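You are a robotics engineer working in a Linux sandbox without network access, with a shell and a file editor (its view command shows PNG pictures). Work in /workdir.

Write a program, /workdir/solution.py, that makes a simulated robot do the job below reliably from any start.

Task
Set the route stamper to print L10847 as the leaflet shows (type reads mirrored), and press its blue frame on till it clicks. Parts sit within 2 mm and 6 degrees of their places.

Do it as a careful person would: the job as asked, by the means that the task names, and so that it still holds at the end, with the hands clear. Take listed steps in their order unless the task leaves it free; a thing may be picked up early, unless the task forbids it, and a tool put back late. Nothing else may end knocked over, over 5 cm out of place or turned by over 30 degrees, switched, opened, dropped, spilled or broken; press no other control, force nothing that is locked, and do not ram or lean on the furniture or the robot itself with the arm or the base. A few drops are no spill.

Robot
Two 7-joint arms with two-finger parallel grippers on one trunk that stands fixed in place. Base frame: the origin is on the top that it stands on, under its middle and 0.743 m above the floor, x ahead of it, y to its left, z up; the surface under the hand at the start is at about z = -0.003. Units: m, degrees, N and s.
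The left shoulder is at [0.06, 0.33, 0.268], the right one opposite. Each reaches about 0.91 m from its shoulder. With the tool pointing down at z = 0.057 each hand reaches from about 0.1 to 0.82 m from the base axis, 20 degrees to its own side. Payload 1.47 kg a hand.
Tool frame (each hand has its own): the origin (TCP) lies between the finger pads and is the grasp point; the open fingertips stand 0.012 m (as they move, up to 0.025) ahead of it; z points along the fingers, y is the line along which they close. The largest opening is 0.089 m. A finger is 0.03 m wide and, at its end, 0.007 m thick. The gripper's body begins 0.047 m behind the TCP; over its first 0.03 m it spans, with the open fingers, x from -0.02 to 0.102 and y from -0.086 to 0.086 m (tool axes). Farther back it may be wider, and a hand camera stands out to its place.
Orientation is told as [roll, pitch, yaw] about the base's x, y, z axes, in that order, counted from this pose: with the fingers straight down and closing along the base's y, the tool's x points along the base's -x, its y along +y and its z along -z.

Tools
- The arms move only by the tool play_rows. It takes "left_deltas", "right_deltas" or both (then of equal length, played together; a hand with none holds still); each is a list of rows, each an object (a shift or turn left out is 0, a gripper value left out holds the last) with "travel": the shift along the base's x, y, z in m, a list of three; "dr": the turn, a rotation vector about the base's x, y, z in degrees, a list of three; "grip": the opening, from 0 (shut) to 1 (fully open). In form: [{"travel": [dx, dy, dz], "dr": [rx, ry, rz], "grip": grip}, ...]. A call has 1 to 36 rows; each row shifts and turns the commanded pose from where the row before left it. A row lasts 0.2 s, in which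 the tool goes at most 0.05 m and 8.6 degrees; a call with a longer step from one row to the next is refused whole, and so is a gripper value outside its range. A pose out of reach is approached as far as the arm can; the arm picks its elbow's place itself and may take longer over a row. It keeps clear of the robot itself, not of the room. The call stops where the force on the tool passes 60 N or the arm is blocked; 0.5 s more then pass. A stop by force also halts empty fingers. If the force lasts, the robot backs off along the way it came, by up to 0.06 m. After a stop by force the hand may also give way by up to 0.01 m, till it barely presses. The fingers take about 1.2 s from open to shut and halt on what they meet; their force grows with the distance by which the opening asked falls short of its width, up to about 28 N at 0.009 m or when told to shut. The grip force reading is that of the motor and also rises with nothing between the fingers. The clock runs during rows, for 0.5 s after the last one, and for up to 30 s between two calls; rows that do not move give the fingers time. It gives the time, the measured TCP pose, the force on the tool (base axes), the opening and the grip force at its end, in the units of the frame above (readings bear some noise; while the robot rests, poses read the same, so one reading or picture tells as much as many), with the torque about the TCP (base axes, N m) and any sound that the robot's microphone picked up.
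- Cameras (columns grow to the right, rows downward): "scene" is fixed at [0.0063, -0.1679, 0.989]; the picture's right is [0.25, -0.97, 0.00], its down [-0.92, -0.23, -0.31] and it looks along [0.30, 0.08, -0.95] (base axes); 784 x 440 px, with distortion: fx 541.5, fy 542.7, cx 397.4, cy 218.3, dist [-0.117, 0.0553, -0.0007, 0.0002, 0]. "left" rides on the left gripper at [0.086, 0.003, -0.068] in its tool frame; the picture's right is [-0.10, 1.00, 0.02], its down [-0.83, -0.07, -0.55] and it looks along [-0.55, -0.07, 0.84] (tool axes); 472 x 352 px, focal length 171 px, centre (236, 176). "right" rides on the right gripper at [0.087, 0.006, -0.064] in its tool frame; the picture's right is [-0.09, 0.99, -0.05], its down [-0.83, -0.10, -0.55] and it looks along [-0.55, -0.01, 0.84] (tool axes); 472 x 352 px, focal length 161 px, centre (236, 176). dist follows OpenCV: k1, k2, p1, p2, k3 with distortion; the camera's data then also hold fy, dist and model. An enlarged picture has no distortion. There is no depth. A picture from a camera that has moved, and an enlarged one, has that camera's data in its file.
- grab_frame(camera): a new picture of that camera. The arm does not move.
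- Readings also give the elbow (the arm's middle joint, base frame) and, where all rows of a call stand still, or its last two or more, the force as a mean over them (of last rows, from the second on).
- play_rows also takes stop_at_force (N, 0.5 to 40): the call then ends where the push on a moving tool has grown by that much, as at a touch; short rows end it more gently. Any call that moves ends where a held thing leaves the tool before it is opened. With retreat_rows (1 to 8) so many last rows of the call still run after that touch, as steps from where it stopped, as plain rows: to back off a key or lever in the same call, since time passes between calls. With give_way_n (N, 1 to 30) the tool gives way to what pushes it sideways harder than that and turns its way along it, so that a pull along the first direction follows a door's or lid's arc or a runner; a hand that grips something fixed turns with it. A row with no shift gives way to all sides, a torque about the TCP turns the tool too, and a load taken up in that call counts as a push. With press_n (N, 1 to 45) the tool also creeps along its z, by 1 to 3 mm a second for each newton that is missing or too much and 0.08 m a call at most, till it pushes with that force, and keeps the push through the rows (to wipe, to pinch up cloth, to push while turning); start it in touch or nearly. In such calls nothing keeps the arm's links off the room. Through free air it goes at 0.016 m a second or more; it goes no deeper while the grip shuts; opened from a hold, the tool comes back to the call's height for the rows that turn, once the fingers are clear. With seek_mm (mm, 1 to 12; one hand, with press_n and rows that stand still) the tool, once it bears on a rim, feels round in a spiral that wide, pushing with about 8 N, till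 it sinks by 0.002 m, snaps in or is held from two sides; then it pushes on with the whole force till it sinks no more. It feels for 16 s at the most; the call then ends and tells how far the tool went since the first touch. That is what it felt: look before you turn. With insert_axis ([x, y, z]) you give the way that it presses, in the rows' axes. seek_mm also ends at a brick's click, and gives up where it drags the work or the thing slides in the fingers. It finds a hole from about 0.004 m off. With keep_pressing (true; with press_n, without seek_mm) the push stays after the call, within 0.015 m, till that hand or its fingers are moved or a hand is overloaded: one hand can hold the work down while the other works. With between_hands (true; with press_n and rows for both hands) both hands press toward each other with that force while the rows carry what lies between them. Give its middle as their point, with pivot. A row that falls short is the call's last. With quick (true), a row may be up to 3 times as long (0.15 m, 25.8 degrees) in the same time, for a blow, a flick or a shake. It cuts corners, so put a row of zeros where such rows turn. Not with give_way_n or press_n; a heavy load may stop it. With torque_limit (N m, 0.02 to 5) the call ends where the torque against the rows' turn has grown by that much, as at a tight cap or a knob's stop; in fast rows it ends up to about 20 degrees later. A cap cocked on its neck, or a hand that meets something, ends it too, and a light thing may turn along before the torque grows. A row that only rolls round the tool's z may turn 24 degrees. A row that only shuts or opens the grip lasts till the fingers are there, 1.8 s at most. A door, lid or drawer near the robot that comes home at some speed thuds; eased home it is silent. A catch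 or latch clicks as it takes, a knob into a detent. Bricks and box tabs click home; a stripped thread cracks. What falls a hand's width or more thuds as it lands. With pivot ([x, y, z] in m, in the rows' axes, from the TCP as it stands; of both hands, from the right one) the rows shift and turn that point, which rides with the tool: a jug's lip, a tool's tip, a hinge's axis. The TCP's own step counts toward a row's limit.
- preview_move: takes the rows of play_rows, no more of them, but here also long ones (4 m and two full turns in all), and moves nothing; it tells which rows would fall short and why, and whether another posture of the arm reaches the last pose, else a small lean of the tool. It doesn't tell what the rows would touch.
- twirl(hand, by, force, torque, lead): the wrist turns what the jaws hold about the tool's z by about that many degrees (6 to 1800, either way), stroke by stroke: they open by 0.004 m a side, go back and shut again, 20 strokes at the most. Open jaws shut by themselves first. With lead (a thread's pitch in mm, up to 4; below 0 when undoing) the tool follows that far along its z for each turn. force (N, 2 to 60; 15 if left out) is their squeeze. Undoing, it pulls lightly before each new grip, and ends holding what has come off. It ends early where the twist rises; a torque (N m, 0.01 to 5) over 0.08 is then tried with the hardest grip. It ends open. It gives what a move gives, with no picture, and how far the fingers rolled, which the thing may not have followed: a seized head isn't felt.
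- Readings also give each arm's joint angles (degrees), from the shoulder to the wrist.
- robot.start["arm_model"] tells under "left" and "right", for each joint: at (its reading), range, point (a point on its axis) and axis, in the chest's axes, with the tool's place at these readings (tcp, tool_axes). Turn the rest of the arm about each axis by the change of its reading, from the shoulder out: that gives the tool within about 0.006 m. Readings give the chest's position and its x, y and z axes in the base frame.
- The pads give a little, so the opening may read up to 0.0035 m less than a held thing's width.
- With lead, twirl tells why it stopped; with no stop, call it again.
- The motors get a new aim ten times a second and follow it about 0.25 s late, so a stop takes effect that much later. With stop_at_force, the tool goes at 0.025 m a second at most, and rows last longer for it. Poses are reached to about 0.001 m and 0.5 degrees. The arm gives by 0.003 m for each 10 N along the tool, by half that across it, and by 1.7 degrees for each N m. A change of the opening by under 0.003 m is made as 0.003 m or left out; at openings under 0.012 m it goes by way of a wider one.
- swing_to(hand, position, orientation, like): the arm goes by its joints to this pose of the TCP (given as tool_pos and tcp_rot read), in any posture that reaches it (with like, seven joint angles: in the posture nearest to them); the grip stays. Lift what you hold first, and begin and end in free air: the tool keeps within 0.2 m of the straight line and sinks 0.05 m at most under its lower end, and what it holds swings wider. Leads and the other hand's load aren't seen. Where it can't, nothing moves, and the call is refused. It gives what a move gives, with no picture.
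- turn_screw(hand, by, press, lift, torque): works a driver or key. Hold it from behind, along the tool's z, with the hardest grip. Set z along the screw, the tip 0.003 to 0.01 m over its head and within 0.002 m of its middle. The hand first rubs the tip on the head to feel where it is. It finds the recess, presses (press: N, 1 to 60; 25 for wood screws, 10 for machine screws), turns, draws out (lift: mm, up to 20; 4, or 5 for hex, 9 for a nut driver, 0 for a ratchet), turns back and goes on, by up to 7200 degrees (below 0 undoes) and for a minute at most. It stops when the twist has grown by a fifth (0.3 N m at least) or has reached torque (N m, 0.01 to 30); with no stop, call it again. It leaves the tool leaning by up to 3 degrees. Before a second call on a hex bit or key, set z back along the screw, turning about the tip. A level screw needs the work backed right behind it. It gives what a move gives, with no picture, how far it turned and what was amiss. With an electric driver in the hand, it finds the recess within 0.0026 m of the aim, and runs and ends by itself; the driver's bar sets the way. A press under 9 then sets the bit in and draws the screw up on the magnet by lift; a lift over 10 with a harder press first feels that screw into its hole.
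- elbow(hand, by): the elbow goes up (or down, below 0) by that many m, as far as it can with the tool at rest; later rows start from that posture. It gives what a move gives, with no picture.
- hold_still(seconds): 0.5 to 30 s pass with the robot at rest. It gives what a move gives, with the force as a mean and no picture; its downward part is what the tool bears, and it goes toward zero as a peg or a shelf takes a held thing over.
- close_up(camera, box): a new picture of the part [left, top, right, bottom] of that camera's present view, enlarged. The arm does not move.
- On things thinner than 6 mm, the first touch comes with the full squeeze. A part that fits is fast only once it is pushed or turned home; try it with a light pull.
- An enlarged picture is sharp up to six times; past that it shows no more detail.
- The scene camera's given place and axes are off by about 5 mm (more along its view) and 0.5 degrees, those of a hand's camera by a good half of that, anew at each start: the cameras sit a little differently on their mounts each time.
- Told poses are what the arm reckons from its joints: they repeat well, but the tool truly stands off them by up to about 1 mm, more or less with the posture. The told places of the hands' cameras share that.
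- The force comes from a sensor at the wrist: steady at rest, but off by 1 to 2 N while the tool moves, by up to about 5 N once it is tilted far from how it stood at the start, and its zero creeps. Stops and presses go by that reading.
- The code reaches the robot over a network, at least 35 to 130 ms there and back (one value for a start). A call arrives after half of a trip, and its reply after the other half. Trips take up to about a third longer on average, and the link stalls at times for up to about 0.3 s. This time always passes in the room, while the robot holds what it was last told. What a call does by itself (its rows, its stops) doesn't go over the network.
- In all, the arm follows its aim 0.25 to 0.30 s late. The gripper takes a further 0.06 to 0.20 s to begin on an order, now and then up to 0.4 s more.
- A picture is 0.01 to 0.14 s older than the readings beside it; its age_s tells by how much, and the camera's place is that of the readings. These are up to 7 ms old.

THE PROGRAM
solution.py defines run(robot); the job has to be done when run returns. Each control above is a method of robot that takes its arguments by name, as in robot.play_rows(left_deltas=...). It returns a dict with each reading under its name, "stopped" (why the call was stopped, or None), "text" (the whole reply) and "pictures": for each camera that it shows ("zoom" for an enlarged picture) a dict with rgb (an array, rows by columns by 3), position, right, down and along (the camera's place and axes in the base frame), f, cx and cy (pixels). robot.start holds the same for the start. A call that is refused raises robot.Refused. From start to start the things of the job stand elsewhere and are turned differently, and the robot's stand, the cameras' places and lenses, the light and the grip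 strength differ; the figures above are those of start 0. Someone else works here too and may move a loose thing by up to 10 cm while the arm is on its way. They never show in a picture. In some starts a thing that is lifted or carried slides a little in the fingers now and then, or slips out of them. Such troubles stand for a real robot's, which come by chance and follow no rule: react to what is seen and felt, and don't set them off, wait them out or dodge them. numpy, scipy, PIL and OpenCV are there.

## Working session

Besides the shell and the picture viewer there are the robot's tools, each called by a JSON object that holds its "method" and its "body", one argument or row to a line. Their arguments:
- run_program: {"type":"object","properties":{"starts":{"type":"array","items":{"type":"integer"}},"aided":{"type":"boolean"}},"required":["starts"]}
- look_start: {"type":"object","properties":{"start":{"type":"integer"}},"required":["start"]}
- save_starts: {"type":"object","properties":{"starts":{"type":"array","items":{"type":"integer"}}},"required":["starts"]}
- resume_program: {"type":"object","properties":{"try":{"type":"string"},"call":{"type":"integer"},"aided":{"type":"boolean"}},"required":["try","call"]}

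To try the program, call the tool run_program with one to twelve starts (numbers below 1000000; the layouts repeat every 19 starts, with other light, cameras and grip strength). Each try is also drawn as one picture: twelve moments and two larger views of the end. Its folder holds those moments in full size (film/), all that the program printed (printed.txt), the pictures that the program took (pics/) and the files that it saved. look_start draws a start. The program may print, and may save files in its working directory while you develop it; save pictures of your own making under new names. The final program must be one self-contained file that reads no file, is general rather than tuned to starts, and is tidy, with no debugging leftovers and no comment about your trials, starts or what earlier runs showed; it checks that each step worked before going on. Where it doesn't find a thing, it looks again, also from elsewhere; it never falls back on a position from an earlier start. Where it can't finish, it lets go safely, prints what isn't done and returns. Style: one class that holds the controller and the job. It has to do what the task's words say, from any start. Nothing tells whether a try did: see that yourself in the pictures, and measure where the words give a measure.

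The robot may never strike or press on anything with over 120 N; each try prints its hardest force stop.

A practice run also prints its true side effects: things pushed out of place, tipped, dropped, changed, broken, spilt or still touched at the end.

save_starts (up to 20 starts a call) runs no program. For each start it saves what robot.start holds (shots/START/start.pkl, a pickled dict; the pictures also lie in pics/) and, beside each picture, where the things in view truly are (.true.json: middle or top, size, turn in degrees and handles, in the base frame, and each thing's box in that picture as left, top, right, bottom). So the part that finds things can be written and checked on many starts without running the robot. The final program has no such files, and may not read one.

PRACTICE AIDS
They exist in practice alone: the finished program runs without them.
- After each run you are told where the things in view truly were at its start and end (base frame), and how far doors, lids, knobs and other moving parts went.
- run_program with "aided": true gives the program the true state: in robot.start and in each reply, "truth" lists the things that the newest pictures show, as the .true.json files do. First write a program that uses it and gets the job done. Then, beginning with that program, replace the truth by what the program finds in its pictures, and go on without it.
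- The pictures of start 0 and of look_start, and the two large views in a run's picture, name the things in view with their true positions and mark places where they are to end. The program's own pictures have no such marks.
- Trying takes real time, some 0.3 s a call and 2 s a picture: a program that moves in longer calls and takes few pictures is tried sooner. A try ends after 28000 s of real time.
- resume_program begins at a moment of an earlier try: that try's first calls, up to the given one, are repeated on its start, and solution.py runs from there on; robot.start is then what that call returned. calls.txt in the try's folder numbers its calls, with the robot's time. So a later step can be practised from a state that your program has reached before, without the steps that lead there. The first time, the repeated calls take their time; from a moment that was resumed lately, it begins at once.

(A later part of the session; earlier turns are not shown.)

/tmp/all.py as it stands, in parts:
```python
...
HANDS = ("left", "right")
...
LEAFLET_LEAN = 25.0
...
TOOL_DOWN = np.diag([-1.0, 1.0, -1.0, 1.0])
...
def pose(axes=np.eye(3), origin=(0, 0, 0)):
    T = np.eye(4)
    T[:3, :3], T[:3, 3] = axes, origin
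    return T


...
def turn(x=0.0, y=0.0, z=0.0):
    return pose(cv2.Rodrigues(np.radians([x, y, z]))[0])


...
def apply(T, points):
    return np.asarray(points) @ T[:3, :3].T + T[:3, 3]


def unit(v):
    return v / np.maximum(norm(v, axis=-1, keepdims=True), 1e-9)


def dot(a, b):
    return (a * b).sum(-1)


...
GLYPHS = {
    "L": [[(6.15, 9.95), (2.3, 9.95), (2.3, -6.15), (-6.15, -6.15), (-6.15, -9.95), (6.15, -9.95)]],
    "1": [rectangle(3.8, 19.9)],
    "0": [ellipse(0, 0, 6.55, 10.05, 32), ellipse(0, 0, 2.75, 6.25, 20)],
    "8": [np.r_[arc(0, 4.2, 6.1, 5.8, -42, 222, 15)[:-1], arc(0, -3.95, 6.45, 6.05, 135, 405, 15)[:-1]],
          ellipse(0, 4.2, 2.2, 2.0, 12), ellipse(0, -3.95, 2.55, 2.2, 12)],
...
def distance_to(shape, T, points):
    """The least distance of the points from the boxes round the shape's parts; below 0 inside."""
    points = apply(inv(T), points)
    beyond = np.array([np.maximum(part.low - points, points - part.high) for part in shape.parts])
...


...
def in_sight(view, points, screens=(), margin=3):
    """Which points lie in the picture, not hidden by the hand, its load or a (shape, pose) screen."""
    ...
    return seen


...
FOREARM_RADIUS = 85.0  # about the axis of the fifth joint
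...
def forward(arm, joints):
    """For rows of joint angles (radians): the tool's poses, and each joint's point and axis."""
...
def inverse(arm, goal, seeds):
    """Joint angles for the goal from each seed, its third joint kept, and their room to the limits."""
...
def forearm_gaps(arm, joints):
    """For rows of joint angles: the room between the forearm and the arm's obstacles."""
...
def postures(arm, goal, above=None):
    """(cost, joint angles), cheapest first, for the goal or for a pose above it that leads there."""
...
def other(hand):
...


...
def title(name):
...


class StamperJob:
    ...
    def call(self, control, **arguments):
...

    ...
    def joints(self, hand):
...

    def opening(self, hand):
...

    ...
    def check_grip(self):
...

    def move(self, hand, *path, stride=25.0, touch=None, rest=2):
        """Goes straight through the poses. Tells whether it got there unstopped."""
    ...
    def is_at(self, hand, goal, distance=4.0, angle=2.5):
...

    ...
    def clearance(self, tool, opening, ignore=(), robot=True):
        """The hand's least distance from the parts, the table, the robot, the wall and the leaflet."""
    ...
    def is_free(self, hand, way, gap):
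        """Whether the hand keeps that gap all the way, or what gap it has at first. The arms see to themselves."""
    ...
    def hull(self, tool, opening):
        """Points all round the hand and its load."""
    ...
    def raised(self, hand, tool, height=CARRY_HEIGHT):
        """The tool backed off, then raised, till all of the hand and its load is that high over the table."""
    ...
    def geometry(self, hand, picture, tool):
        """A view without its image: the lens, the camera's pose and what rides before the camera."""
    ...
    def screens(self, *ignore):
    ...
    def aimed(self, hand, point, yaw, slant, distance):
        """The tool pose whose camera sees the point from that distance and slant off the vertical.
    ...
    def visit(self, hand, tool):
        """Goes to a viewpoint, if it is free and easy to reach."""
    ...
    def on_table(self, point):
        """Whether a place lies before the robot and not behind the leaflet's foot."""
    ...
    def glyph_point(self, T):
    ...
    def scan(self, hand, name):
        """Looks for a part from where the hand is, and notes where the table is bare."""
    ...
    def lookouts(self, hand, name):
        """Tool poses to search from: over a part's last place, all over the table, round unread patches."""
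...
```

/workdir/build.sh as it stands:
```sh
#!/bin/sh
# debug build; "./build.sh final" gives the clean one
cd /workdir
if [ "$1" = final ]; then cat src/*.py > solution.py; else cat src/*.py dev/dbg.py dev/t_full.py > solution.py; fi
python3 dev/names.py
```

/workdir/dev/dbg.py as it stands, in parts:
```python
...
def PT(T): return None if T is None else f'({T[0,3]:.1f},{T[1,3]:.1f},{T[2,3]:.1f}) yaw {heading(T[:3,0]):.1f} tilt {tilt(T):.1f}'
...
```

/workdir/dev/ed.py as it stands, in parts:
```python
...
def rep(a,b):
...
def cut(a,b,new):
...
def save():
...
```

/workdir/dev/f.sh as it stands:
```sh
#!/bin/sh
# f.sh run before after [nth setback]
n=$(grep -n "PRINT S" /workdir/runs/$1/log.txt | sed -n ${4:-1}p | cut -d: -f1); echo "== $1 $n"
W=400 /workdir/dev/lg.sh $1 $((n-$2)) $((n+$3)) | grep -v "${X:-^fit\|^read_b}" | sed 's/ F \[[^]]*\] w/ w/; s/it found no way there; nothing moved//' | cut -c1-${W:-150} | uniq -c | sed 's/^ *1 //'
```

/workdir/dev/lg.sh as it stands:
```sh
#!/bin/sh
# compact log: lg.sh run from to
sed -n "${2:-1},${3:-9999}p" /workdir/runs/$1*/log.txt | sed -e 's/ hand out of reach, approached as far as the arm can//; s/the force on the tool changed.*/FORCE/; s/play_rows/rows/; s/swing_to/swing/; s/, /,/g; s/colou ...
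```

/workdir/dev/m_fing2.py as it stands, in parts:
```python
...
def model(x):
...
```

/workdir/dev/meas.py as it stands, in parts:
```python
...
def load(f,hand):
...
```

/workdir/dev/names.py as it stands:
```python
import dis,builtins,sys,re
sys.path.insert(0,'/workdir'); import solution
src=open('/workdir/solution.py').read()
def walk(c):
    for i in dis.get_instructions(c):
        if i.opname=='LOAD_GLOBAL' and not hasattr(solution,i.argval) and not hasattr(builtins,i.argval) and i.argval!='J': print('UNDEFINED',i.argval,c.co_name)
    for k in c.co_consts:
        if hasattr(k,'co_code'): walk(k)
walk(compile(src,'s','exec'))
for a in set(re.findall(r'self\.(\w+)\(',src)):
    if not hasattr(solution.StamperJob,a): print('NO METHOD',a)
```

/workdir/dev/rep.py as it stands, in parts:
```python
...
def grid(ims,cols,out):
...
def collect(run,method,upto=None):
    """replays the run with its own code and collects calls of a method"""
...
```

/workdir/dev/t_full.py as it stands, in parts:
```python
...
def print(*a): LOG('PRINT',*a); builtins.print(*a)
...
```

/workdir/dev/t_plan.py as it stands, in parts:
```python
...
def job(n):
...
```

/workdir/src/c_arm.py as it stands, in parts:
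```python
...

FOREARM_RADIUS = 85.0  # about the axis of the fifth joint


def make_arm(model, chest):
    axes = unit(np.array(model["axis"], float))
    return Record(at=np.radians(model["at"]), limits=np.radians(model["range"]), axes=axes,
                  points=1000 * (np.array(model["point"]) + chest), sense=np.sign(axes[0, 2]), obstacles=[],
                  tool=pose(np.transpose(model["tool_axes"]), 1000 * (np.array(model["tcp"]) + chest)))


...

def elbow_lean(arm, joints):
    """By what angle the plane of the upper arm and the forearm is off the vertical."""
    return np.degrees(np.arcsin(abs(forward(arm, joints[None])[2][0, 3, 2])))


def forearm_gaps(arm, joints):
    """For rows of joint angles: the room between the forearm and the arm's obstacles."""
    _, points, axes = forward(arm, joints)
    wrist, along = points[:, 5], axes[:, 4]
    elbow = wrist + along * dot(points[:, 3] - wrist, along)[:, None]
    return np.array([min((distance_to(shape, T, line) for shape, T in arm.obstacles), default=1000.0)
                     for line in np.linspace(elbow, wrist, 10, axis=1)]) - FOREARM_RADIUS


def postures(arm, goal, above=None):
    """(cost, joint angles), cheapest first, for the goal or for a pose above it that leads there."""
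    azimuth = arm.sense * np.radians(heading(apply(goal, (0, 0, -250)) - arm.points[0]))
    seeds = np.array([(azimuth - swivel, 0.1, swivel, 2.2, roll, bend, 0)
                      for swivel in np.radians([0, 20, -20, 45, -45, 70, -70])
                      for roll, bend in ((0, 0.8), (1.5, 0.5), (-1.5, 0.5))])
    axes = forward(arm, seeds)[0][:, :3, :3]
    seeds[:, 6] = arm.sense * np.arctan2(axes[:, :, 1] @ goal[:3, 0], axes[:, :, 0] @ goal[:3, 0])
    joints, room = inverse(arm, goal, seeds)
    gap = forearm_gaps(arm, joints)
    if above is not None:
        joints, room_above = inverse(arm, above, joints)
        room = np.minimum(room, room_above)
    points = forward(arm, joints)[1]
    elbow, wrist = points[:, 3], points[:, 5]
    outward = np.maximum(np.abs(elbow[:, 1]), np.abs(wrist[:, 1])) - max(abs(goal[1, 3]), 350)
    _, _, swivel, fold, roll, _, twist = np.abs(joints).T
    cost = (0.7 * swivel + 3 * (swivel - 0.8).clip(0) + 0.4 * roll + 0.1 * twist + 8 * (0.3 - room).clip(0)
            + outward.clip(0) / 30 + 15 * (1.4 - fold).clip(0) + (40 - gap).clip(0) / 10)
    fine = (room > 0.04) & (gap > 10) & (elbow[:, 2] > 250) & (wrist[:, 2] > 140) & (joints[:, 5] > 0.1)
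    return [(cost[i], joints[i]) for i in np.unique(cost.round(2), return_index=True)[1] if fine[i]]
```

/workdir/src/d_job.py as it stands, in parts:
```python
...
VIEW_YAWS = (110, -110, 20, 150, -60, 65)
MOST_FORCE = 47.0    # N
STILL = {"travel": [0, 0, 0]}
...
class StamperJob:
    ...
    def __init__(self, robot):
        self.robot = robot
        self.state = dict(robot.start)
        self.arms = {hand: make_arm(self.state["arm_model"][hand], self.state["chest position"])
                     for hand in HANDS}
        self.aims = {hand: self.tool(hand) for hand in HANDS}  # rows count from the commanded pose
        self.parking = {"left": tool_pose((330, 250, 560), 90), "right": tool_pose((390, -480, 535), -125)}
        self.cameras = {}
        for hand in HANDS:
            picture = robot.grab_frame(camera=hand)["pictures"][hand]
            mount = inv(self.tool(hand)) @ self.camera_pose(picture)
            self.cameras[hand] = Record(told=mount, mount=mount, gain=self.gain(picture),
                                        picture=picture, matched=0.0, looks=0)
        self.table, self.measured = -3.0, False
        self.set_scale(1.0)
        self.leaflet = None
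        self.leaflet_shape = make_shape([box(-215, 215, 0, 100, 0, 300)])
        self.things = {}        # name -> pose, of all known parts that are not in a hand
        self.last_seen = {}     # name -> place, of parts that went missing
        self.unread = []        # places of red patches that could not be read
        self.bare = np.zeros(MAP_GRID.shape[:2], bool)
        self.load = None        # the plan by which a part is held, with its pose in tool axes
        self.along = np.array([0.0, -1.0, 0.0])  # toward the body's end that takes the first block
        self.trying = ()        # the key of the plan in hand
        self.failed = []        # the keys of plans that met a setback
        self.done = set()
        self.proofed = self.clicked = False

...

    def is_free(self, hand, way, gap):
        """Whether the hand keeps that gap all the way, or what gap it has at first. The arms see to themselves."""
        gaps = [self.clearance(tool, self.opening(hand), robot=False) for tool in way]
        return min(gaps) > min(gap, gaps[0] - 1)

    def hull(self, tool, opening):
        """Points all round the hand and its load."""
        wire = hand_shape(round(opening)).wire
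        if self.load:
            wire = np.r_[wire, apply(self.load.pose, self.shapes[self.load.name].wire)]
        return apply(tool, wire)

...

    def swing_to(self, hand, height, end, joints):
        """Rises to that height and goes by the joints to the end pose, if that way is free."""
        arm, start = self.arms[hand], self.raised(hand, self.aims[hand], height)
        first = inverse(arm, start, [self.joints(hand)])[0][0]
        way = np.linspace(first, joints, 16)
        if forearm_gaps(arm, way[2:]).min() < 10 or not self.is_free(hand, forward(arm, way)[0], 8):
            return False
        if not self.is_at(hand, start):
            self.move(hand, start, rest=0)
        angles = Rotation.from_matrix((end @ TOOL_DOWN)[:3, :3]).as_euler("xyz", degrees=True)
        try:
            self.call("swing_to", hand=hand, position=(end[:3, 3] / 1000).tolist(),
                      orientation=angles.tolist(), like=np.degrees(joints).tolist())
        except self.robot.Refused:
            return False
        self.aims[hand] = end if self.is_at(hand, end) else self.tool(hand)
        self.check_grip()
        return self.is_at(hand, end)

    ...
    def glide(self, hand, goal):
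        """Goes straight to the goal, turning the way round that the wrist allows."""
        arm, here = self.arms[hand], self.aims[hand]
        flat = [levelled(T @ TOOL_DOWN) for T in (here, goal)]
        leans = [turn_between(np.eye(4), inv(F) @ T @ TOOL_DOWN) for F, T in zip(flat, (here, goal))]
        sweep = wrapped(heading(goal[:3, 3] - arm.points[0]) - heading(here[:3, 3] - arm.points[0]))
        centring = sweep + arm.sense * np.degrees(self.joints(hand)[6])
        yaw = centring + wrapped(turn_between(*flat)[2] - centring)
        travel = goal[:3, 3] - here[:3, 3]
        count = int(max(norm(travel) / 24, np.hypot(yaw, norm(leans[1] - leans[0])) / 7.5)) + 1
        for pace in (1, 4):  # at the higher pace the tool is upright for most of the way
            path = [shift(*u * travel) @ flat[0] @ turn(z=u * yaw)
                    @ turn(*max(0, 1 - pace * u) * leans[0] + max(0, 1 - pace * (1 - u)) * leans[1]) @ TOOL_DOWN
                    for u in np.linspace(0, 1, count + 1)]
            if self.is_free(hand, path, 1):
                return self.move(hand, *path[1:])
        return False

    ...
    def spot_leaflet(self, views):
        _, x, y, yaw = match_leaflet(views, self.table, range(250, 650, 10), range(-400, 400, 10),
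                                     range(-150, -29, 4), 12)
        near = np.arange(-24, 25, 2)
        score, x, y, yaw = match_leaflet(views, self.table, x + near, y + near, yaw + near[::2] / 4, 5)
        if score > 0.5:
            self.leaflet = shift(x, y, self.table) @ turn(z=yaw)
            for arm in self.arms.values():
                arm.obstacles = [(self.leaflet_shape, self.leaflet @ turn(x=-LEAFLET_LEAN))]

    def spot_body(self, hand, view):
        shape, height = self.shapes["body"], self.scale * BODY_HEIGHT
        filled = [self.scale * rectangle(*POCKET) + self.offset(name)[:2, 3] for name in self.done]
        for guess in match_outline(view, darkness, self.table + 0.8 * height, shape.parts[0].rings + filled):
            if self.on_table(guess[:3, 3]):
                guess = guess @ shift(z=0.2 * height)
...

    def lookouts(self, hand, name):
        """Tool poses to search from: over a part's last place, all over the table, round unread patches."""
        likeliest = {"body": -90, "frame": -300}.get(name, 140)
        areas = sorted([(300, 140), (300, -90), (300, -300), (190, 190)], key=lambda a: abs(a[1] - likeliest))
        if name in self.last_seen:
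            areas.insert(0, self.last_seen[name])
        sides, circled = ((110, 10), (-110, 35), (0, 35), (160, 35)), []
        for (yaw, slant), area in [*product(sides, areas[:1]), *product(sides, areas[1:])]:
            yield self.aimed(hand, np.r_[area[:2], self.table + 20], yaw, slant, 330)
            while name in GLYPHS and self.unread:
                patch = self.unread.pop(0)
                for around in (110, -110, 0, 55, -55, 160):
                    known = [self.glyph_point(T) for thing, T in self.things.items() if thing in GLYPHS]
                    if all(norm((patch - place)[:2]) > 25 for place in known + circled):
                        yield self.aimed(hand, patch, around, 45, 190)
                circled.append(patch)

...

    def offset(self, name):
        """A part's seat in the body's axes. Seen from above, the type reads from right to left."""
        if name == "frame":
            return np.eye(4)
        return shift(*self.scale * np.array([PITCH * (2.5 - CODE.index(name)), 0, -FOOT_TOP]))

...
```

```bash
cd /workdir && cat dev/t_plan.py; cat dev/ed.py; cat > /tmp/e.py <<'E'
exec(open('/workdir/dev/ed.py').read())
rep('''FOREARM_RADIUS = 85.0  # about the axis of the fifth joint
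''','''FOREARM_RADIUS = 85.0  # about the axis of the fifth joint
ELBOW_ROOM = 165.0     # how far an elbow may lean from its shoulder toward the wall beside it
''')
rep('''sense=np.sign(axes[0, 2]), obstacles=[],
                  tool=pose(np.transpose(model["tool_axes"]), 1000 * (np.array(model["tcp"]) + chest)))''',
'''sense=np.sign(axes[0, 2]),
                  tool=pose(np.transpose(model["tool_axes"]), 1000 * (np.array(model["tcp"]) + chest)),
                  obstacles=[], wallward=[], stops=[])''')
cut('def forearm_gaps','def postures','''def link_gaps(arm, joints):
    """For rows of joint angles: the links' room to obstacles, to the wall and to where they were stopped."""
    _, points, axes = forward(arm, joints)
    wrist, along = points[:, 5], axes[:, 4]
    forearms = np.linspace(wrist + along * dot(points[:, 3] - wrist, along)[:, None], wrist, 10, axis=1)
    gaps = [[distance_to(shape, T, line) - FOREARM_RADIUS for line in forearms] for shape, T in arm.obstacles]
    gaps += [ELBOW_ROOM - ((points[:, 2:4] - arm.points[0]) @ way).max(1) for way in arm.wallward]
    gaps += [norm(points - stop, axis=2)[:, 2:6].mean(1) - 50 for stop in arm.stops]
    return np.min([np.full(len(joints), 1000), *gaps], 0)


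''')
rep('gap = forearm_gaps(arm, joints)','gap = link_gaps(arm, joints)')
rep('''        room = np.minimum(room, room_above)
''','''        room, gap = np.minimum(room, room_above), np.minimum(gap, link_gaps(arm, joints))
''')
cut('    def is_free','    def hull','''    def is_free(self, hand, way, joints, gap):
        """Whether the hand and the links keep that gap to the room all the way, or what gap they have at first."""
        hand_gaps = [self.clearance(tool, self.opening(hand), robot=False) for tool in way]
        return all(min(gaps) > min(gap, gaps[0] - slack)
                   for gaps, slack in ((hand_gaps, 1), (link_gaps(self.arms[hand], joints), 5)))

''')
rep('''        if forearm_gaps(arm, way[2:]).min() < 10 or not self.is_free(hand, forward(arm, way)[0], 8):
            return False
        if not self.is_at(hand, start):
            self.move(hand, start, rest=0)
        angles = Rotation.from_matrix((end @ TOOL_DOWN)[:3, :3]).as_euler("xyz", degrees=True)
        try:
            self.call("swing_to", hand=hand, position=(end[:3, 3] / 1000).tolist(),
                      orientation=angles.tolist(), like=np.degrees(joints).tolist())
        except self.robot.Refused:
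            return False
        self.aims[hand] = end if self.is_at(hand, end) else self.tool(hand)
        self.check_grip()
''','''        if not self.is_free(hand, forward(arm, way)[0], way, 8):
            return False
        if not self.is_at(hand, start):
            self.move(hand, start, rest=0)
        try:
            if self.turn_joints(hand, end, joints)["stopped"]:
                self.check_grip()
                arm.stops.append(forward(arm, self.joints(hand)[None])[1])
                self.turn_joints(hand, start, first)
        except self.robot.Refused:
            return False
        self.check_grip()
''')
rep('''    def swing_to(self''','''    def turn_joints(self, hand, goal, joints):
        angles = Rotation.from_matrix((goal @ TOOL_DOWN)[:3, :3]).as_euler("xyz", degrees=True)
        reply = self.call("swing_to", hand=hand, position=(goal[:3, 3] / 1000).tolist(),
                          orientation=angles.tolist(), like=np.degrees(joints).tolist())
        self.aims[hand] = goal if self.is_at(hand, goal) else self.tool(hand)
        return reply

    def swing_to(self''')
rep('''            if self.is_free(hand, path, 1):
''','''            if self.is_free(hand, path, follow(arm, path[::3], self.joints(hand)), 1):
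''')
rep('''def elbow_lean''','''def follow(arm, way, joints):
    """Rows of joint angles that take the tool along the way."""
    rows = [joints]
    for goal in way:
        rows.append(inverse(arm, goal, rows[-1:])[0][0])
    return np.array(rows)


def elbow_lean''')
rep('''                arm.obstacles = [(self.leaflet_shape, self.leaflet @ turn(x=-LEAFLET_LEAN))]
''','''                arm.obstacles = [(self.leaflet_shape, self.leaflet @ turn(x=-LEAFLET_LEAN))]
            self.face_wall(yaw + 180, 12)

    def face_wall(self, bearing, doubt):
        """Notes which way the wall beside the left arm lies. The leaflet stands about square to it."""
        self.arms["left"].wallward = [turn(z=bearing + off)[:3, 0] for off in (-doubt, 0, doubt)]
''')
rep('''        self.leaflet = None
''','''        self.face_wall(95, 25)
        self.leaflet = None
''')
save()
E
python3 /tmp/e.py; ./build.sh; grep -h "swing_to.*stopped" runs/0[12]*/log.txt | sed 's/.*w 0\.[0-9]* //' | cut -c1-110 | sort | uniq -c | sort -rn | head
```

```text
exec(open('dev/rep.py').read())
N={'letter l':'L','figure one':'1','figure zero':'0','figure eight':'8','figure four':'4','figure seven':'7','figure six':'6','figure three':'3','letter h':'H'}
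LF=pickle.load(open('dev/leaflets.pkl','rb'))
def job(n):
    r=Still(n); J=StamperJob(r); b=r.true['route stamper body']; J.set_scale(b['size'][0]/0.172); J.table=1000*b['foot_top_z'][0]; J.leaflet=LF[n]
    for a in J.arms.values(): a.obstacles=[(J.leaflet_shape,J.leaflet@turn(x=-LEAFLET_LEAN))]
    J.place_body(shift(*1000*np.array(b['centre'][:2]),J.table+J.scale*BODY_HEIGHT)@turn(z=b['yaw']))
    for k,t in r.true.items():
        name='frame' if k.startswith('blue') else N.get(k.replace(' type block',''))
        if name: J.things[name]=shift(*1000*np.array(t['centre']))@turn(z=t['yaw'])@shift(*-J.shapes[name].middle)
    return J
if __name__=='__main__':
  for n in map(int,sys.argv[1:]):
    J=job(n); out=[]; t0=time.time()
    for name in STEPS:
        try:
            T=J.things[name]; p=J.cheapest(name,[]); j=postures(J.arms[p.hand],T@p.hold)[0][1]
            out.append(f"{name[0]}:{p.hand[0]}{'' if p.seated is not None else '*'}{p.cost-1.5:.1f}"+(f" lean{180-tilt(p.hold):.0f}" if tilt(p.hold)<175 else '')+(f" x{p.hold[0,3]:.0f} j3={np.degrees(j[2]):.0f} j4={np.degrees(j[3]):.0f}" if name=='frame' else ''))
        except (RuntimeError,KeyError) as e: out.append(name[0]+':NO')
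        J.done.add(name); J.things[name]=J.seat(name)
    print(n,' | '.join(out),round(time.time()-t0),'s')
import glob
FILES={f:open(f).read() for f in sorted(glob.glob('/workdir/src/*.py'))}
def _which(a):
    fs=[f for f,s in FILES.items() if a in s]; assert len(fs)==1 and FILES[fs[0]].count(a)==1,(len(fs),a); return fs[0]
def rep(a,b):
    f=_which(a); FILES[f]=FILES[f].replace(a,b)
def cut(a,b,new):
    f=_which(a); s=FILES[f]; i=s.index(a); j=s.index(b,i+1) if b else len(s); FILES[f]=s[:i]+new+s[j:]
def save():
    for f,s in FILES.items(): open(f,'w').write(s)
```

```bash
cd /workdir && sed -i 's/^    J.place_body(shift/    J.face_wall(heading(J.leaflet[:3,0])+180,12)\n&/' dev/t_plan.py && cat > dev/t_cover.py <<'E'
src=open('/workdir/dev/t_plan.py').read(); exec(src[:src.index("if __name__")])
ims=[]
for n in map(int,sys.argv[1:]):
    J=job(n); J.things.pop('8',None); im=np.full((700,1000,3),40,np.uint8); px=lambda p:(int(500-p[1]),int(620-p[0]))
    G=np.array([(x,y,J.table+12) for x in range(20,560,40) for y in range(-440,441,40)]); G=np.array([g for g in G if J.on_table(g)])
    D=np.array([turn(z=a)[:3,0] for a in range(0,360,30)]); first=np.full((len(G),12),99); k=0
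    for hand in HANDS:
        for tool in J.lookouts(hand,'8'):
            ok=J.clearance(tool,31)>10 and any(c<5 for c,_ in postures(J.arms[hand],tool))
            v=J.geometry(hand,J.cameras[hand].picture,tool); eye=v.pose[:3,3]
            cv2.circle(im,px(eye),7,((0,255,255) if hand=='left' else (255,200,0)),-1 if ok else 1)
            if not ok: continue
            k+=1; r=unit(eye-G); see=in_sight(v,G,[],10)&(r[:,2]>.45)&(norm(eye-G,axis=1)<520)
            first=np.where(see[:,None]&(r@D.T>-0.02),np.minimum(first,k),first)
    for g,f in zip(G,first):
        for d,ff in zip(D,f): cv2.line(im,px(g),px(g+14*d),(0,0,255) if ff==99 else (0,150,0),1)
    for s,T in J.screens()+J.arms['left'].obstacles:
        for p in apply(T,s.wire): cv2.circle(im,px(p),1,(255,255,255),-1)
    cv2.putText(im,f'{n}: {k} views',(5,30),0,1,(255,255,255),2); ims.append(cv2.resize(im,None,fx=.7,fy=.7,interpolation=cv2.INTER_AREA))
grid(ims,2,'/tmp/a.png')
E
python3 dev/t_cover.py 5 11 17 6; (time python3 dev/t_plan.py 6 9 18 2 15 16 17) 2>&1 | head -9
```

```text
6 L:l*13.3 lean55 | 1:r3.5 | 0:r3.4 | 8:r6.1 | 4:r3.1 | 7:r3.3 | f:r0.4 x0 j3=0 j4=160 3 s
9 L:l0.5 | 1:l0.7 | 0:l1.0 | 8:l0.7 | 4:l2.3 | 7:r3.1 | f:r0.5 x0 j3=0 j4=162 1 s
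18 L:l0.9 | 1:l1.6 | 0:l1.8 | 8:r4.3 | 4:l3.1 | 7:r4.5 | f:l3.6 x0 j3=0 j4=100 3 s
2 L:l0.6 | 1:l3.3 | 0:l3.1 | 8:l4.5 | 4:l2.1 | 7:l0.9 | f:l6.9 lean26 x-10 j3=0 j4=86 5 s
15 L:l1.1 | 1:l2.4 | 0:l0.3 | 8:l7.6 | 4:l0.6 | 7:l0.8 | f:r5.0 x-45 j3=20 j4=179 4 s
16 L:l1.0 | 1:r4.4 | 0:r3.8 | 8:l0.6 | 4:r6.4 | 7:r3.3 | f:r0.8 x0 j3=0 j4=166 3 s
17 L:l1.4 | 1:l0.5 | 0:l0.6 | 8:l2.5 | 4:l3.1 | 7:l0.9 | f:r3.9 x-45 j3=0 j4=175 3 s

real	0m30.078s
```

View /tmp/a.png

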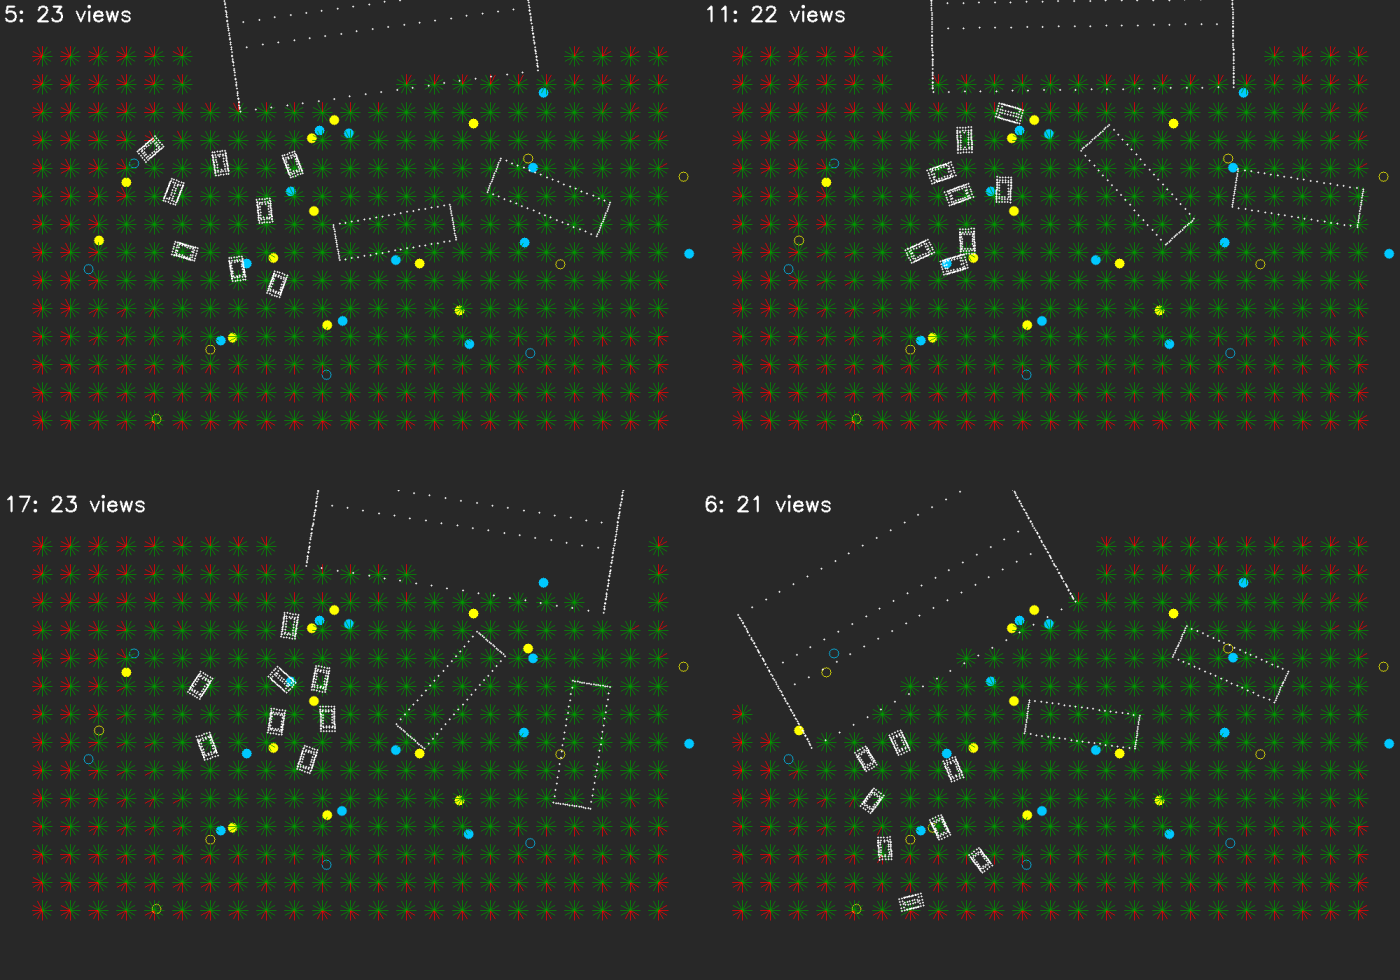

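```bash
cd /workdir && cat > /tmp/e.py <<'E'
exec(open('/workdir/dev/ed.py').read())
cut('    def lookouts','    def offset','''    def lookouts(self, hands, name):
        """(hand, tool pose) to search from: outward from the likeliest place, and round each unread patch."""
        likeliest = np.array(self.last_seen.get(name, (300, {"body": -90, "frame": -300}.get(name, 140)))[:2])
        areas = [likeliest, *(area for area in SEARCH_AREAS if norm(area - likeliest) > 50)]
        stations = sorted(product(SEARCH_SIDES, areas),
                          key=lambda station: SEARCH_SIDES.index(station[0]) + norm(station[1] - likeliest) / 70)
        circled = []
        for hand, (side, area) in product(hands, stations):
            yield hand, self.aimed(hand, np.r_[area, self.table + 20], *side, 330)
            while name in GLYPHS and self.unread:
                patch = self.unread.pop(0)
                for nearer, yaw in product(hands, (110, -110, 0, 55, -55, 160)):
                    known = [self.glyph_point(T) for thing, T in self.things.items() if thing in GLYPHS]
                    if all(norm((patch - place)[:2]) > 25 for place in known + circled):
                        yield nearer, self.aimed(nearer, patch, yaw, 45, 190)
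                circled.append(patch)

    def find(self, hand, name):
        """Searches till the part's pose is known: with this hand, then with the other, but not with a loaded one."""
        hands = [other(self.load.hand)] if self.load else [hand, other(hand)]
        for searcher, tool in self.lookouts(hands, name):
            if name in self.things:
                return
            if self.visit(searcher, tool):
                self.scan(searcher, name)
        if name not in self.things:
            raise LookupError(f"{title(name)} is not to be found")

''')
rep('''MOST_FORCE =''','''SEARCH_AREAS = ((300, 140), (300, -90), (300, -300), (190, 190), (440, 230), (440, -20))
SEARCH_SIDES = ((110, 10), (-110, 35), (-150, 15), (0, 35), (160, 35))  # yaw and slant
MOST_FORCE =''')
save()
E
python3 /tmp/e.py; ./build.sh; python3 - <<'E'
s=open('/workdir/dev/t_cover.py').read()
s=s.replace("for hand in HANDS:","for _ in [0]:").replace("for tool in J.lookouts(hand,'8')","for hand,tool in J.lookouts(HANDS,'8')")
open('/workdir/dev/t_cover.py','w').write(s)
E
python3 dev/t_cover.py 5 11
```

```text
(no output)
```

View /tmp/a.png

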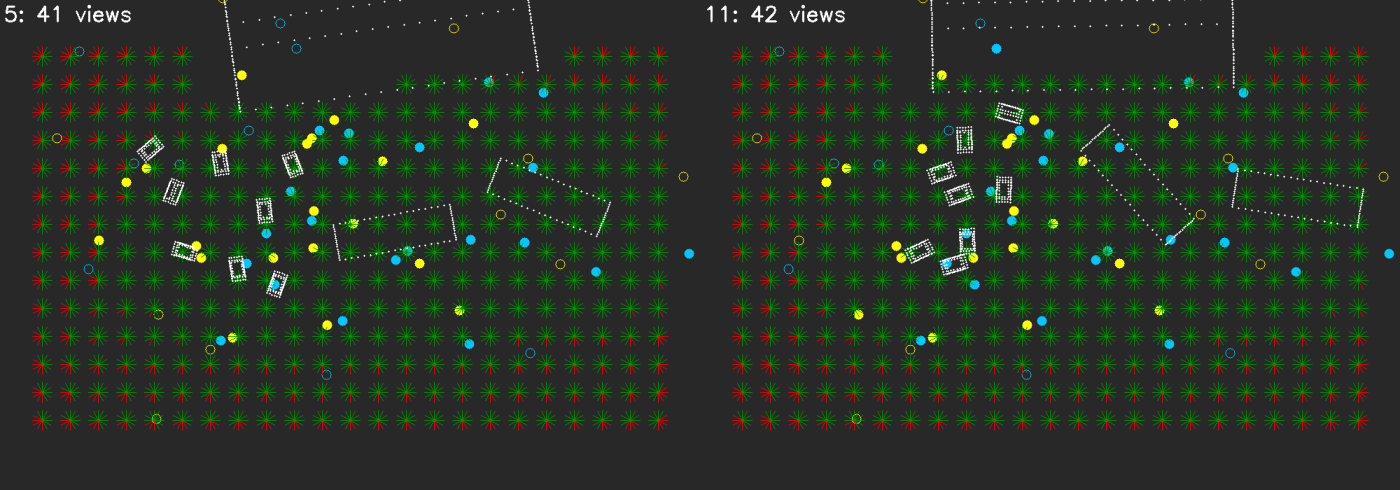

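```bash
cd /workdir && W=170 dev/f.sh 030_start100 16 8 1;  W=170 dev/f.sh 030_start100 22 14 2
```

```text
== 030_start100 24
 fit [[-1.31,-2.22,5.51,0.14,-0.05,-0.06],0.84,0.84]
 [23] swing left 13.8 [0.3,0.0116,0.1533] [-0.1,-3.8,10.1] [54,-9,0,140,-5,47,-112] w 0.0889 
 fit [[-1.21,-2.22,5.51,0.15,-0.09,-0.08],0.75,0.75]
study_body left -> True
 [29] swing left 17.9 [0.3195,0.1552,0.2619] [0.0,8.0,31.5] [5,-31,20,138,17,78,-132] w 0.0889 
 fit [[-1.23,-2.16,5.44,0.17,-0.06,-0.06],0.88,0.88]
plan L -> {hold:(2.2,0.0,42.5) yaw -180.0 tilt 155.0 width:24.49 cost:11.52 hand:left name:L}
 [46] rows left 23.3 [0.3196,0.156,0.2613] [0.1,8.0,31.4] [5,-31,20,138,17,78,-132] w 0.0361 
PRINT Setback with block L: the arm does not get there.
plan L -> {hold:(0.0,2.2,42.1) yaw -90.0 tilt 155.0 width:18.69 cost:12.73 hand:left name:L}
 [48] rows left 25.2 [0.3195,0.1561,0.2613] [0.1,8.0,31.5] [5,-31,20,138,17,78,-132] w 0.03 
 [49] swing left 31.1 [0.4156,0.2965,0.1456] [-11.7,5.8,-51.8] [-4,-5,8,136,5,62,129] w 0.03 
 [50] rows left 32.7 [0.4161,0.2968,0.0893] [-11.7,5.7,-51.9] [-4,1,8,139,4,52,129] w 0.03 
forget L -> None
== 030_start100 83
plan L -> {hold:(0.0,0.0,40.5) yaw -0.0 tilt 180.0 width:24.49 cost:3.27 hand:left name:L}
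 [78] swing left 65.5 [0.3907,-0.0088,0.141] [-0.1,-0.3,-0.2] [42,7,4,124,-1,49,-134] w 0.027 
 [79] rows left 67.1 [0.3908,-0.0088,0.0833] [-0.1,-0.3,-0.1] [41,13,4,127,-2,40,-133] w 0.027 
forget L -> None
plan L -> {hold:(0.0,0.0,40.5) yaw -0.0 tilt 180.0 width:24.49 cost:1.77 hand:left name:L}
is_seated L -> False
 [86] rows left 69.9 [0.3909,-0.0088,0.0835] [-0.1,-0.3,-0.1] [41,13,4,127,-2,40,-133] w 0.0357 
 [87] rows left 71.1 [0.3901,-0.0098,0.0836] [-0.1,0.2,-0.1] [41,13,5,127,-1,40,-133] w 0.0357 
TRUTH moved letter l type block [390. -9. 7.] [347. -76. 7.]
 [88] rows left 74.7 [0.3901,-0.0098,0.0327] [-0.1,0.2,-0.1] [44,20,2,128,-1,33,-134] w 0.0357 
forget L -> None
PRINT Setback with block L: it is not where it was seen.
 [90] rows left 76.3 [0.3906,-0.0098,0.0836] [-0.1,0.2,-0.1] [44,13,2,127,0,40,-134] w 0.0357 
 [92] rows left 77.6 [0.3904,-0.0093,0.1402] [-0.1,0.2,-0.1] [43,7,3,124,0,49,-134] w 0.0357 
 [93] swing left 78.9 [0.412,0.0032,0.2609] [0.1,7.9,24.3] [39,4,1,107,7,73,-118] w 0.0357 
plan L -> {hold:(0.0,0.0,40.5) yaw 180.0 tilt 180.0 width:24.49 cost:4.30 hand:left name:L}
 [103] swing left 84.1 [0.3471,-0.0734,0.141] [2.3,0.6,175.0] [52,9,2,121,1,47,48] w 0.0357 
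 [104] rows left 85.7 [0.3475,-0.0728,0.084] [2.4,0.6,174.9] [52,15,2,124,1,38,48] w 0.0357 
forget L -> None
```

```bash
cd /workdir && W=170 dev/f.sh 030_start100 24 8 3; cat > /tmp/t3.py <<'E'
exec(open('/workdir/dev/rep.py').read())
c=collect('030_start100','swing_to',47)
for s in c[-12:]:
    if s.i<46: continue
    J=s.job; hand,h,end,j=s.a; arm=J.arms[hand]; start=J.raised(hand,J.aims[hand],h); first=inverse(arm,start,[J.joints(hand)])[0][0]; way=np.linspace(first,j,16)
    print(s.i,h,PT(end),np.degrees(j).round(),[round(J.clearance(t,36,robot=False)) for t in forward(arm,way)[0][::3]])
print({k:PT(v) for k,v in J.things.items() if k=='L'}, J.hull(end,36)[:,1].max())
E
python3 /tmp/t3.py
```

```text
== 030_start100 286
TRUTH moved figure six type block [319. 122. 15.] [322. 121. 15.]
 [251] rows left 210.4 [0.2266,0.046,0.022] [-0.3,-11.9,57.8] [61,4,2,152,-20,32,-41] w 0.0331 
 [252] rows left 212.0 [0.2264,0.0468,0.0892] [-0.2,-11.9,57.7] [62,-8,3,151,-14,45,-47] w 0.0331 
free_place -> (164.6,-48.9,21.0) yaw 30.0 tilt 125.2
glide left -> False
 [253] rows left 214.2 [0.2265,0.0467,0.1473] [-0.3,-11.9,57.8] [62,-16,4,147,-11,56,-50] w 0.0331 
 [254] swing left 216.2 [0.3299,0.1654,0.3498] [0.0,0.1,148.5] [3,-34,20,126,11,87,-12] w 0.0331 
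      9 REFUSED swing 
 [265] rows left 219.5 [0.3298,0.165,0.3803] [0.0,0.1,148.5] [3,-33,19,120,10,92,-12] w 0.0331 
      3 REFUSED swing 
glide left -> False
PRINT Setback with block 8: the arm does not get there.
free_place -> (164.6,-48.9,21.0) yaw 30.0 tilt 125.2
glide left -> False
 [269] swing left 224.6 [0.1647,-0.0492,0.146] [0.0,54.7,-150.1] [98,17,0,119,-40,86,147] w 0.0331 
 [271] rows left 227.6 [0.1651,-0.0485,0.0886] [-0.2,54.7,-150.2] [97,24,0,120,-41,80,151] w 0.0331 
 [272] rows left 230.6 [0.1645,-0.0491,0.0312] [-0.1,54.7,-150.2] [97,32,0,119,-43,75,156] w 0.0331 
TRUTH moved figure eight type block [180. -40. 19.] [180. -40. 9.]
 [273] rows left 232.8 [0.1646,-0.049,0.0211] [-0.1,54.6,-150.2] [97,33,0,118,-43,74,156] w 0.0331 
TRUTH moved figure eight type block [180. -40. 9.] [174. -43. 7.]Traceback (most recent call last):
  File "/tmp/t3.py", line 7, in <module>
    print({k:PT(v) for k,v in J.things.items() if k=='L'}, J.hull(end,36)[:,1].max())
                              ^
NameError: name 'J' is not defined
```

```bash
cd /workdir && sed -i "s/'swing_to',47)/'swing_to',48)/; s/if s.i<46: continue/print(s.i,end=' ')/" /tmp/t3.py && python3 /tmp/t3.py;  W=170 dev/lg.sh 030_start100 240 264 | grep -v "^fit\|^read_b"; sed -n 268,284p runs/030_start100/log.txt | sort | uniq -c | cut -c1-200; python3 - <<'E'
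import pickle
st,log=pickle.load(open('/workdir/runs/030_start100/rec.pkl','rb'))
for i in range(253,270):
    if log[i][0]=='swing_to': print(i+1,{k:[round(x,2) for x in v] for k,v in log[i][1].items() if k in('position','like')})
E
```

```text
8 8 125.0 (390.0,-480.0,535.0) yaw 55.0 tilt 180.0 [-24.  -8.   0.  73.  -0. 115. -79.] [193, 193, 193, 193, 193, 193]
10 10 125.0 (323.8,-82.8,266.6) yaw -170.3 tilt 172.0 [  54.    5.    0.  104.    7.   75. -118.] [96, 98, 100, 103, 108, 116]
16 16 125.0 (324.2,-125.6,153.0) yaw -169.9 tilt 176.0 [  61.   14.    0.  112.   -5.   52. -106.] [96, 91, 88, 88, 93, 100]
22 22 125.0 (299.8,12.2,153.0) yaw -169.9 tilt 176.0 [  55.   -9.    0.  140.   -5.   47. -112.] [96, 93, 92, 94, 98, 103]
28 28 125.0 (319.3,155.6,261.1) yaw -148.4 tilt 172.0 [   5.  -31.   20.  138.   17.   77. -131.] [96, 96, 96, 96, 96, 96]
48 48 125.0 (416.0,296.8,146.1) yaw 128.3 tilt 167.0 [  3.  -5.   0. 136.   4.  62. 130.] [96, 81, 47, 48, 54, 44]
{'L': '(409.1,275.9,-0.8) yaw -140.6 tilt 22.4'} 406.41449840009176
plan 8 -> {hold:(-19.7,-0.0,17.7) yaw -0.0 tilt 100.8 width:33.45 cost:11.59 hand:left name:8}
 [241] swing left 198.6 [0.2277,0.0461,0.1438] [0.3,-12.1,57.8] [64,-15,1,146,-12,56,-50] F [0.3,-0.2,0.4] w 0.0323 
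 [242] rows left 200.2 [0.2273,0.0461,0.0862] [0.4,-12.1,57.6] [63,-7,2,150,-14,45,-47] F [0.4,-0.1,0.0] w 0.0323 
forget 8 -> None
plan 8 -> {hold:(19.9,-0.0,17.9) yaw 180.0 tilt 101.5 width:33.45 cost:10.13 hand:left name:8}
is_seated 8 -> False
 [247] rows left 202.6 [0.2274,0.046,0.0864] [0.4,-12.1,57.7] [63,-7,2,150,-14,45,-47] F [0.4,0.0,-0.1] w 0.0445 
 [248] rows left 203.8 [0.2275,0.0462,0.0854] [-0.3,-11.9,57.8] [63,-8,2,151,-14,44,-46] F [0.4,-0.3,0.1] w 0.0445 
 [249] rows left 208.2 [0.2264,0.0466,0.0214] [-0.3,-11.9,57.8] [61,4,2,152,-20,31,-41] F [0.5,-0.3,0.0] w 0.0445 
      1   [253] play_rows left 214.2 [0.2265, 0.0467, 0.1473] [-0.3, -11.9, 57.8] [62, -16, 4, 147, -11, 56, -50] F [0.2, -0.5, 0.1] w 0.0331  
      1   [254] swing_to left 216.2 [0.3299, 0.1654, 0.3498] [0.0, 0.1, 148.5] [3, -34, 20, 126, 11, 87, -12] F [0.5, -0.2, -0.3] w 0.0331  
      1   [265] play_rows left 219.5 [0.3298, 0.165, 0.3803] [0.0, 0.1, 148.5] [3, -33, 19, 120, 10, 92, -12] F [0.1, -0.2, -0.3] w 0.0331  
     12 REFUSED swing_to it found no way there; nothing moved
      1 free_place -> (164.6,-48.9,21.0) yaw 30.0 tilt 125.2
      1 glide left -> False
254 {'position': [0.33, 0.17, 0.35], 'like': [3.13, -33.92, 20.0, 125.33, 11.03, 87.01, -12.09]}
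256 {'position': [0.16, -0.05, 0.15], 'like': [97.94, 17.05, 0.0, 119.04, -40.22, 86.17, 146.76]}
257 {'position': [0.16, -0.05, 0.15], 'like': [116.52, 17.93, -20.0, 119.6, -36.09, 82.9, 143.3]}
258 {'position': [0.16, -0.05, 0.15], 'like': [139.4, 22.85, -45.0, 120.46, -28.78, 78.2, 137.11]}
259 {'position': [0.16, -0.05, 0.22], 'like': [98.73, 10.4, 0.0, 115.97, -39.71, 94.0, 140.97]}
260 {'position': [0.16, -0.05, 0.22], 'like': [117.49, 10.94, -20.0, 116.33, -37.37, 91.95, 138.84]}
261 {'position': [0.16, -0.05, 0.22], 'like': [140.51, 14.01, -45.0, 116.88, -33.33, 88.8, 135.16]}
262 {'position': [0.16, -0.05, 0.31], 'like': [99.79, 5.01, 0.0, 108.4, -40.43, 104.53, 133.24]}
263 {'position': [0.16, -0.05, 0.31], 'like': [118.91, 5.28, -20.0, 108.58, -39.35, 103.48, 132.19]}
264 {'position': [0.16, -0.05, 0.31], 'like': [142.46, 6.81, -45.0, 108.88, -37.52, 101.79, 130.4]}
266 {'position': [0.16, -0.05, 0.38], 'like': [100.67, 3.46, 0.0, 99.68, -42.24, 112.81, 126.75]}
267 {'position': [0.16, -0.05, 0.38], 'like': [119.88, 3.64, -20.0, 99.81, -41.48, 112.05, 126.01]}
268 {'position': [0.16, -0.05, 0.38], 'like': [143.58, 4.7, -45.0, 100.04, -40.2, 110.8, 124.76]}
269 {'position': [0.16, -0.05, 0.15], 'like': [97.94, 17.05, 0.0, 119.04, -40.22, 86.17, 146.76]}
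```

```bash
cd /workdir && cat > /tmp/e.py <<'E'
exec(open('/workdir/dev/ed.py').read())
rep('''    gap = link_gaps(arm, joints)
''','''    gap = link_gaps(arm, joints)
    points = forward(arm, joints)[1]
    fine = (points[:, 3, 2] > 250) & (points[:, 5, 2] > 140) & (joints[:, 5] > 0.1)
''')
rep('''    points = forward(arm, joints)[1]
    elbow, wrist = points[:, 3], points[:, 5]
    outward = np.maximum(np.abs(elbow[:, 1]), np.abs(wrist[:, 1])) - max(abs(goal[1, 3]), 350)
''','''    outward = np.abs(forward(arm, joints)[1][:, 3:6, 1]).max(1) - max(abs(goal[1, 3]), 350)
''')
rep('''    fine = (room > 0.04) & (gap > 10) & (elbow[:, 2] > 250) & (wrist[:, 2] > 140) & (joints[:, 5] > 0.1)
''','''    fine &= (room > 0.04) & (gap > 10) & (joints[:, 5] > 0.1)
''')
save()
E
python3 /tmp/e.py; ./build.sh
```

```text
(no output)
```

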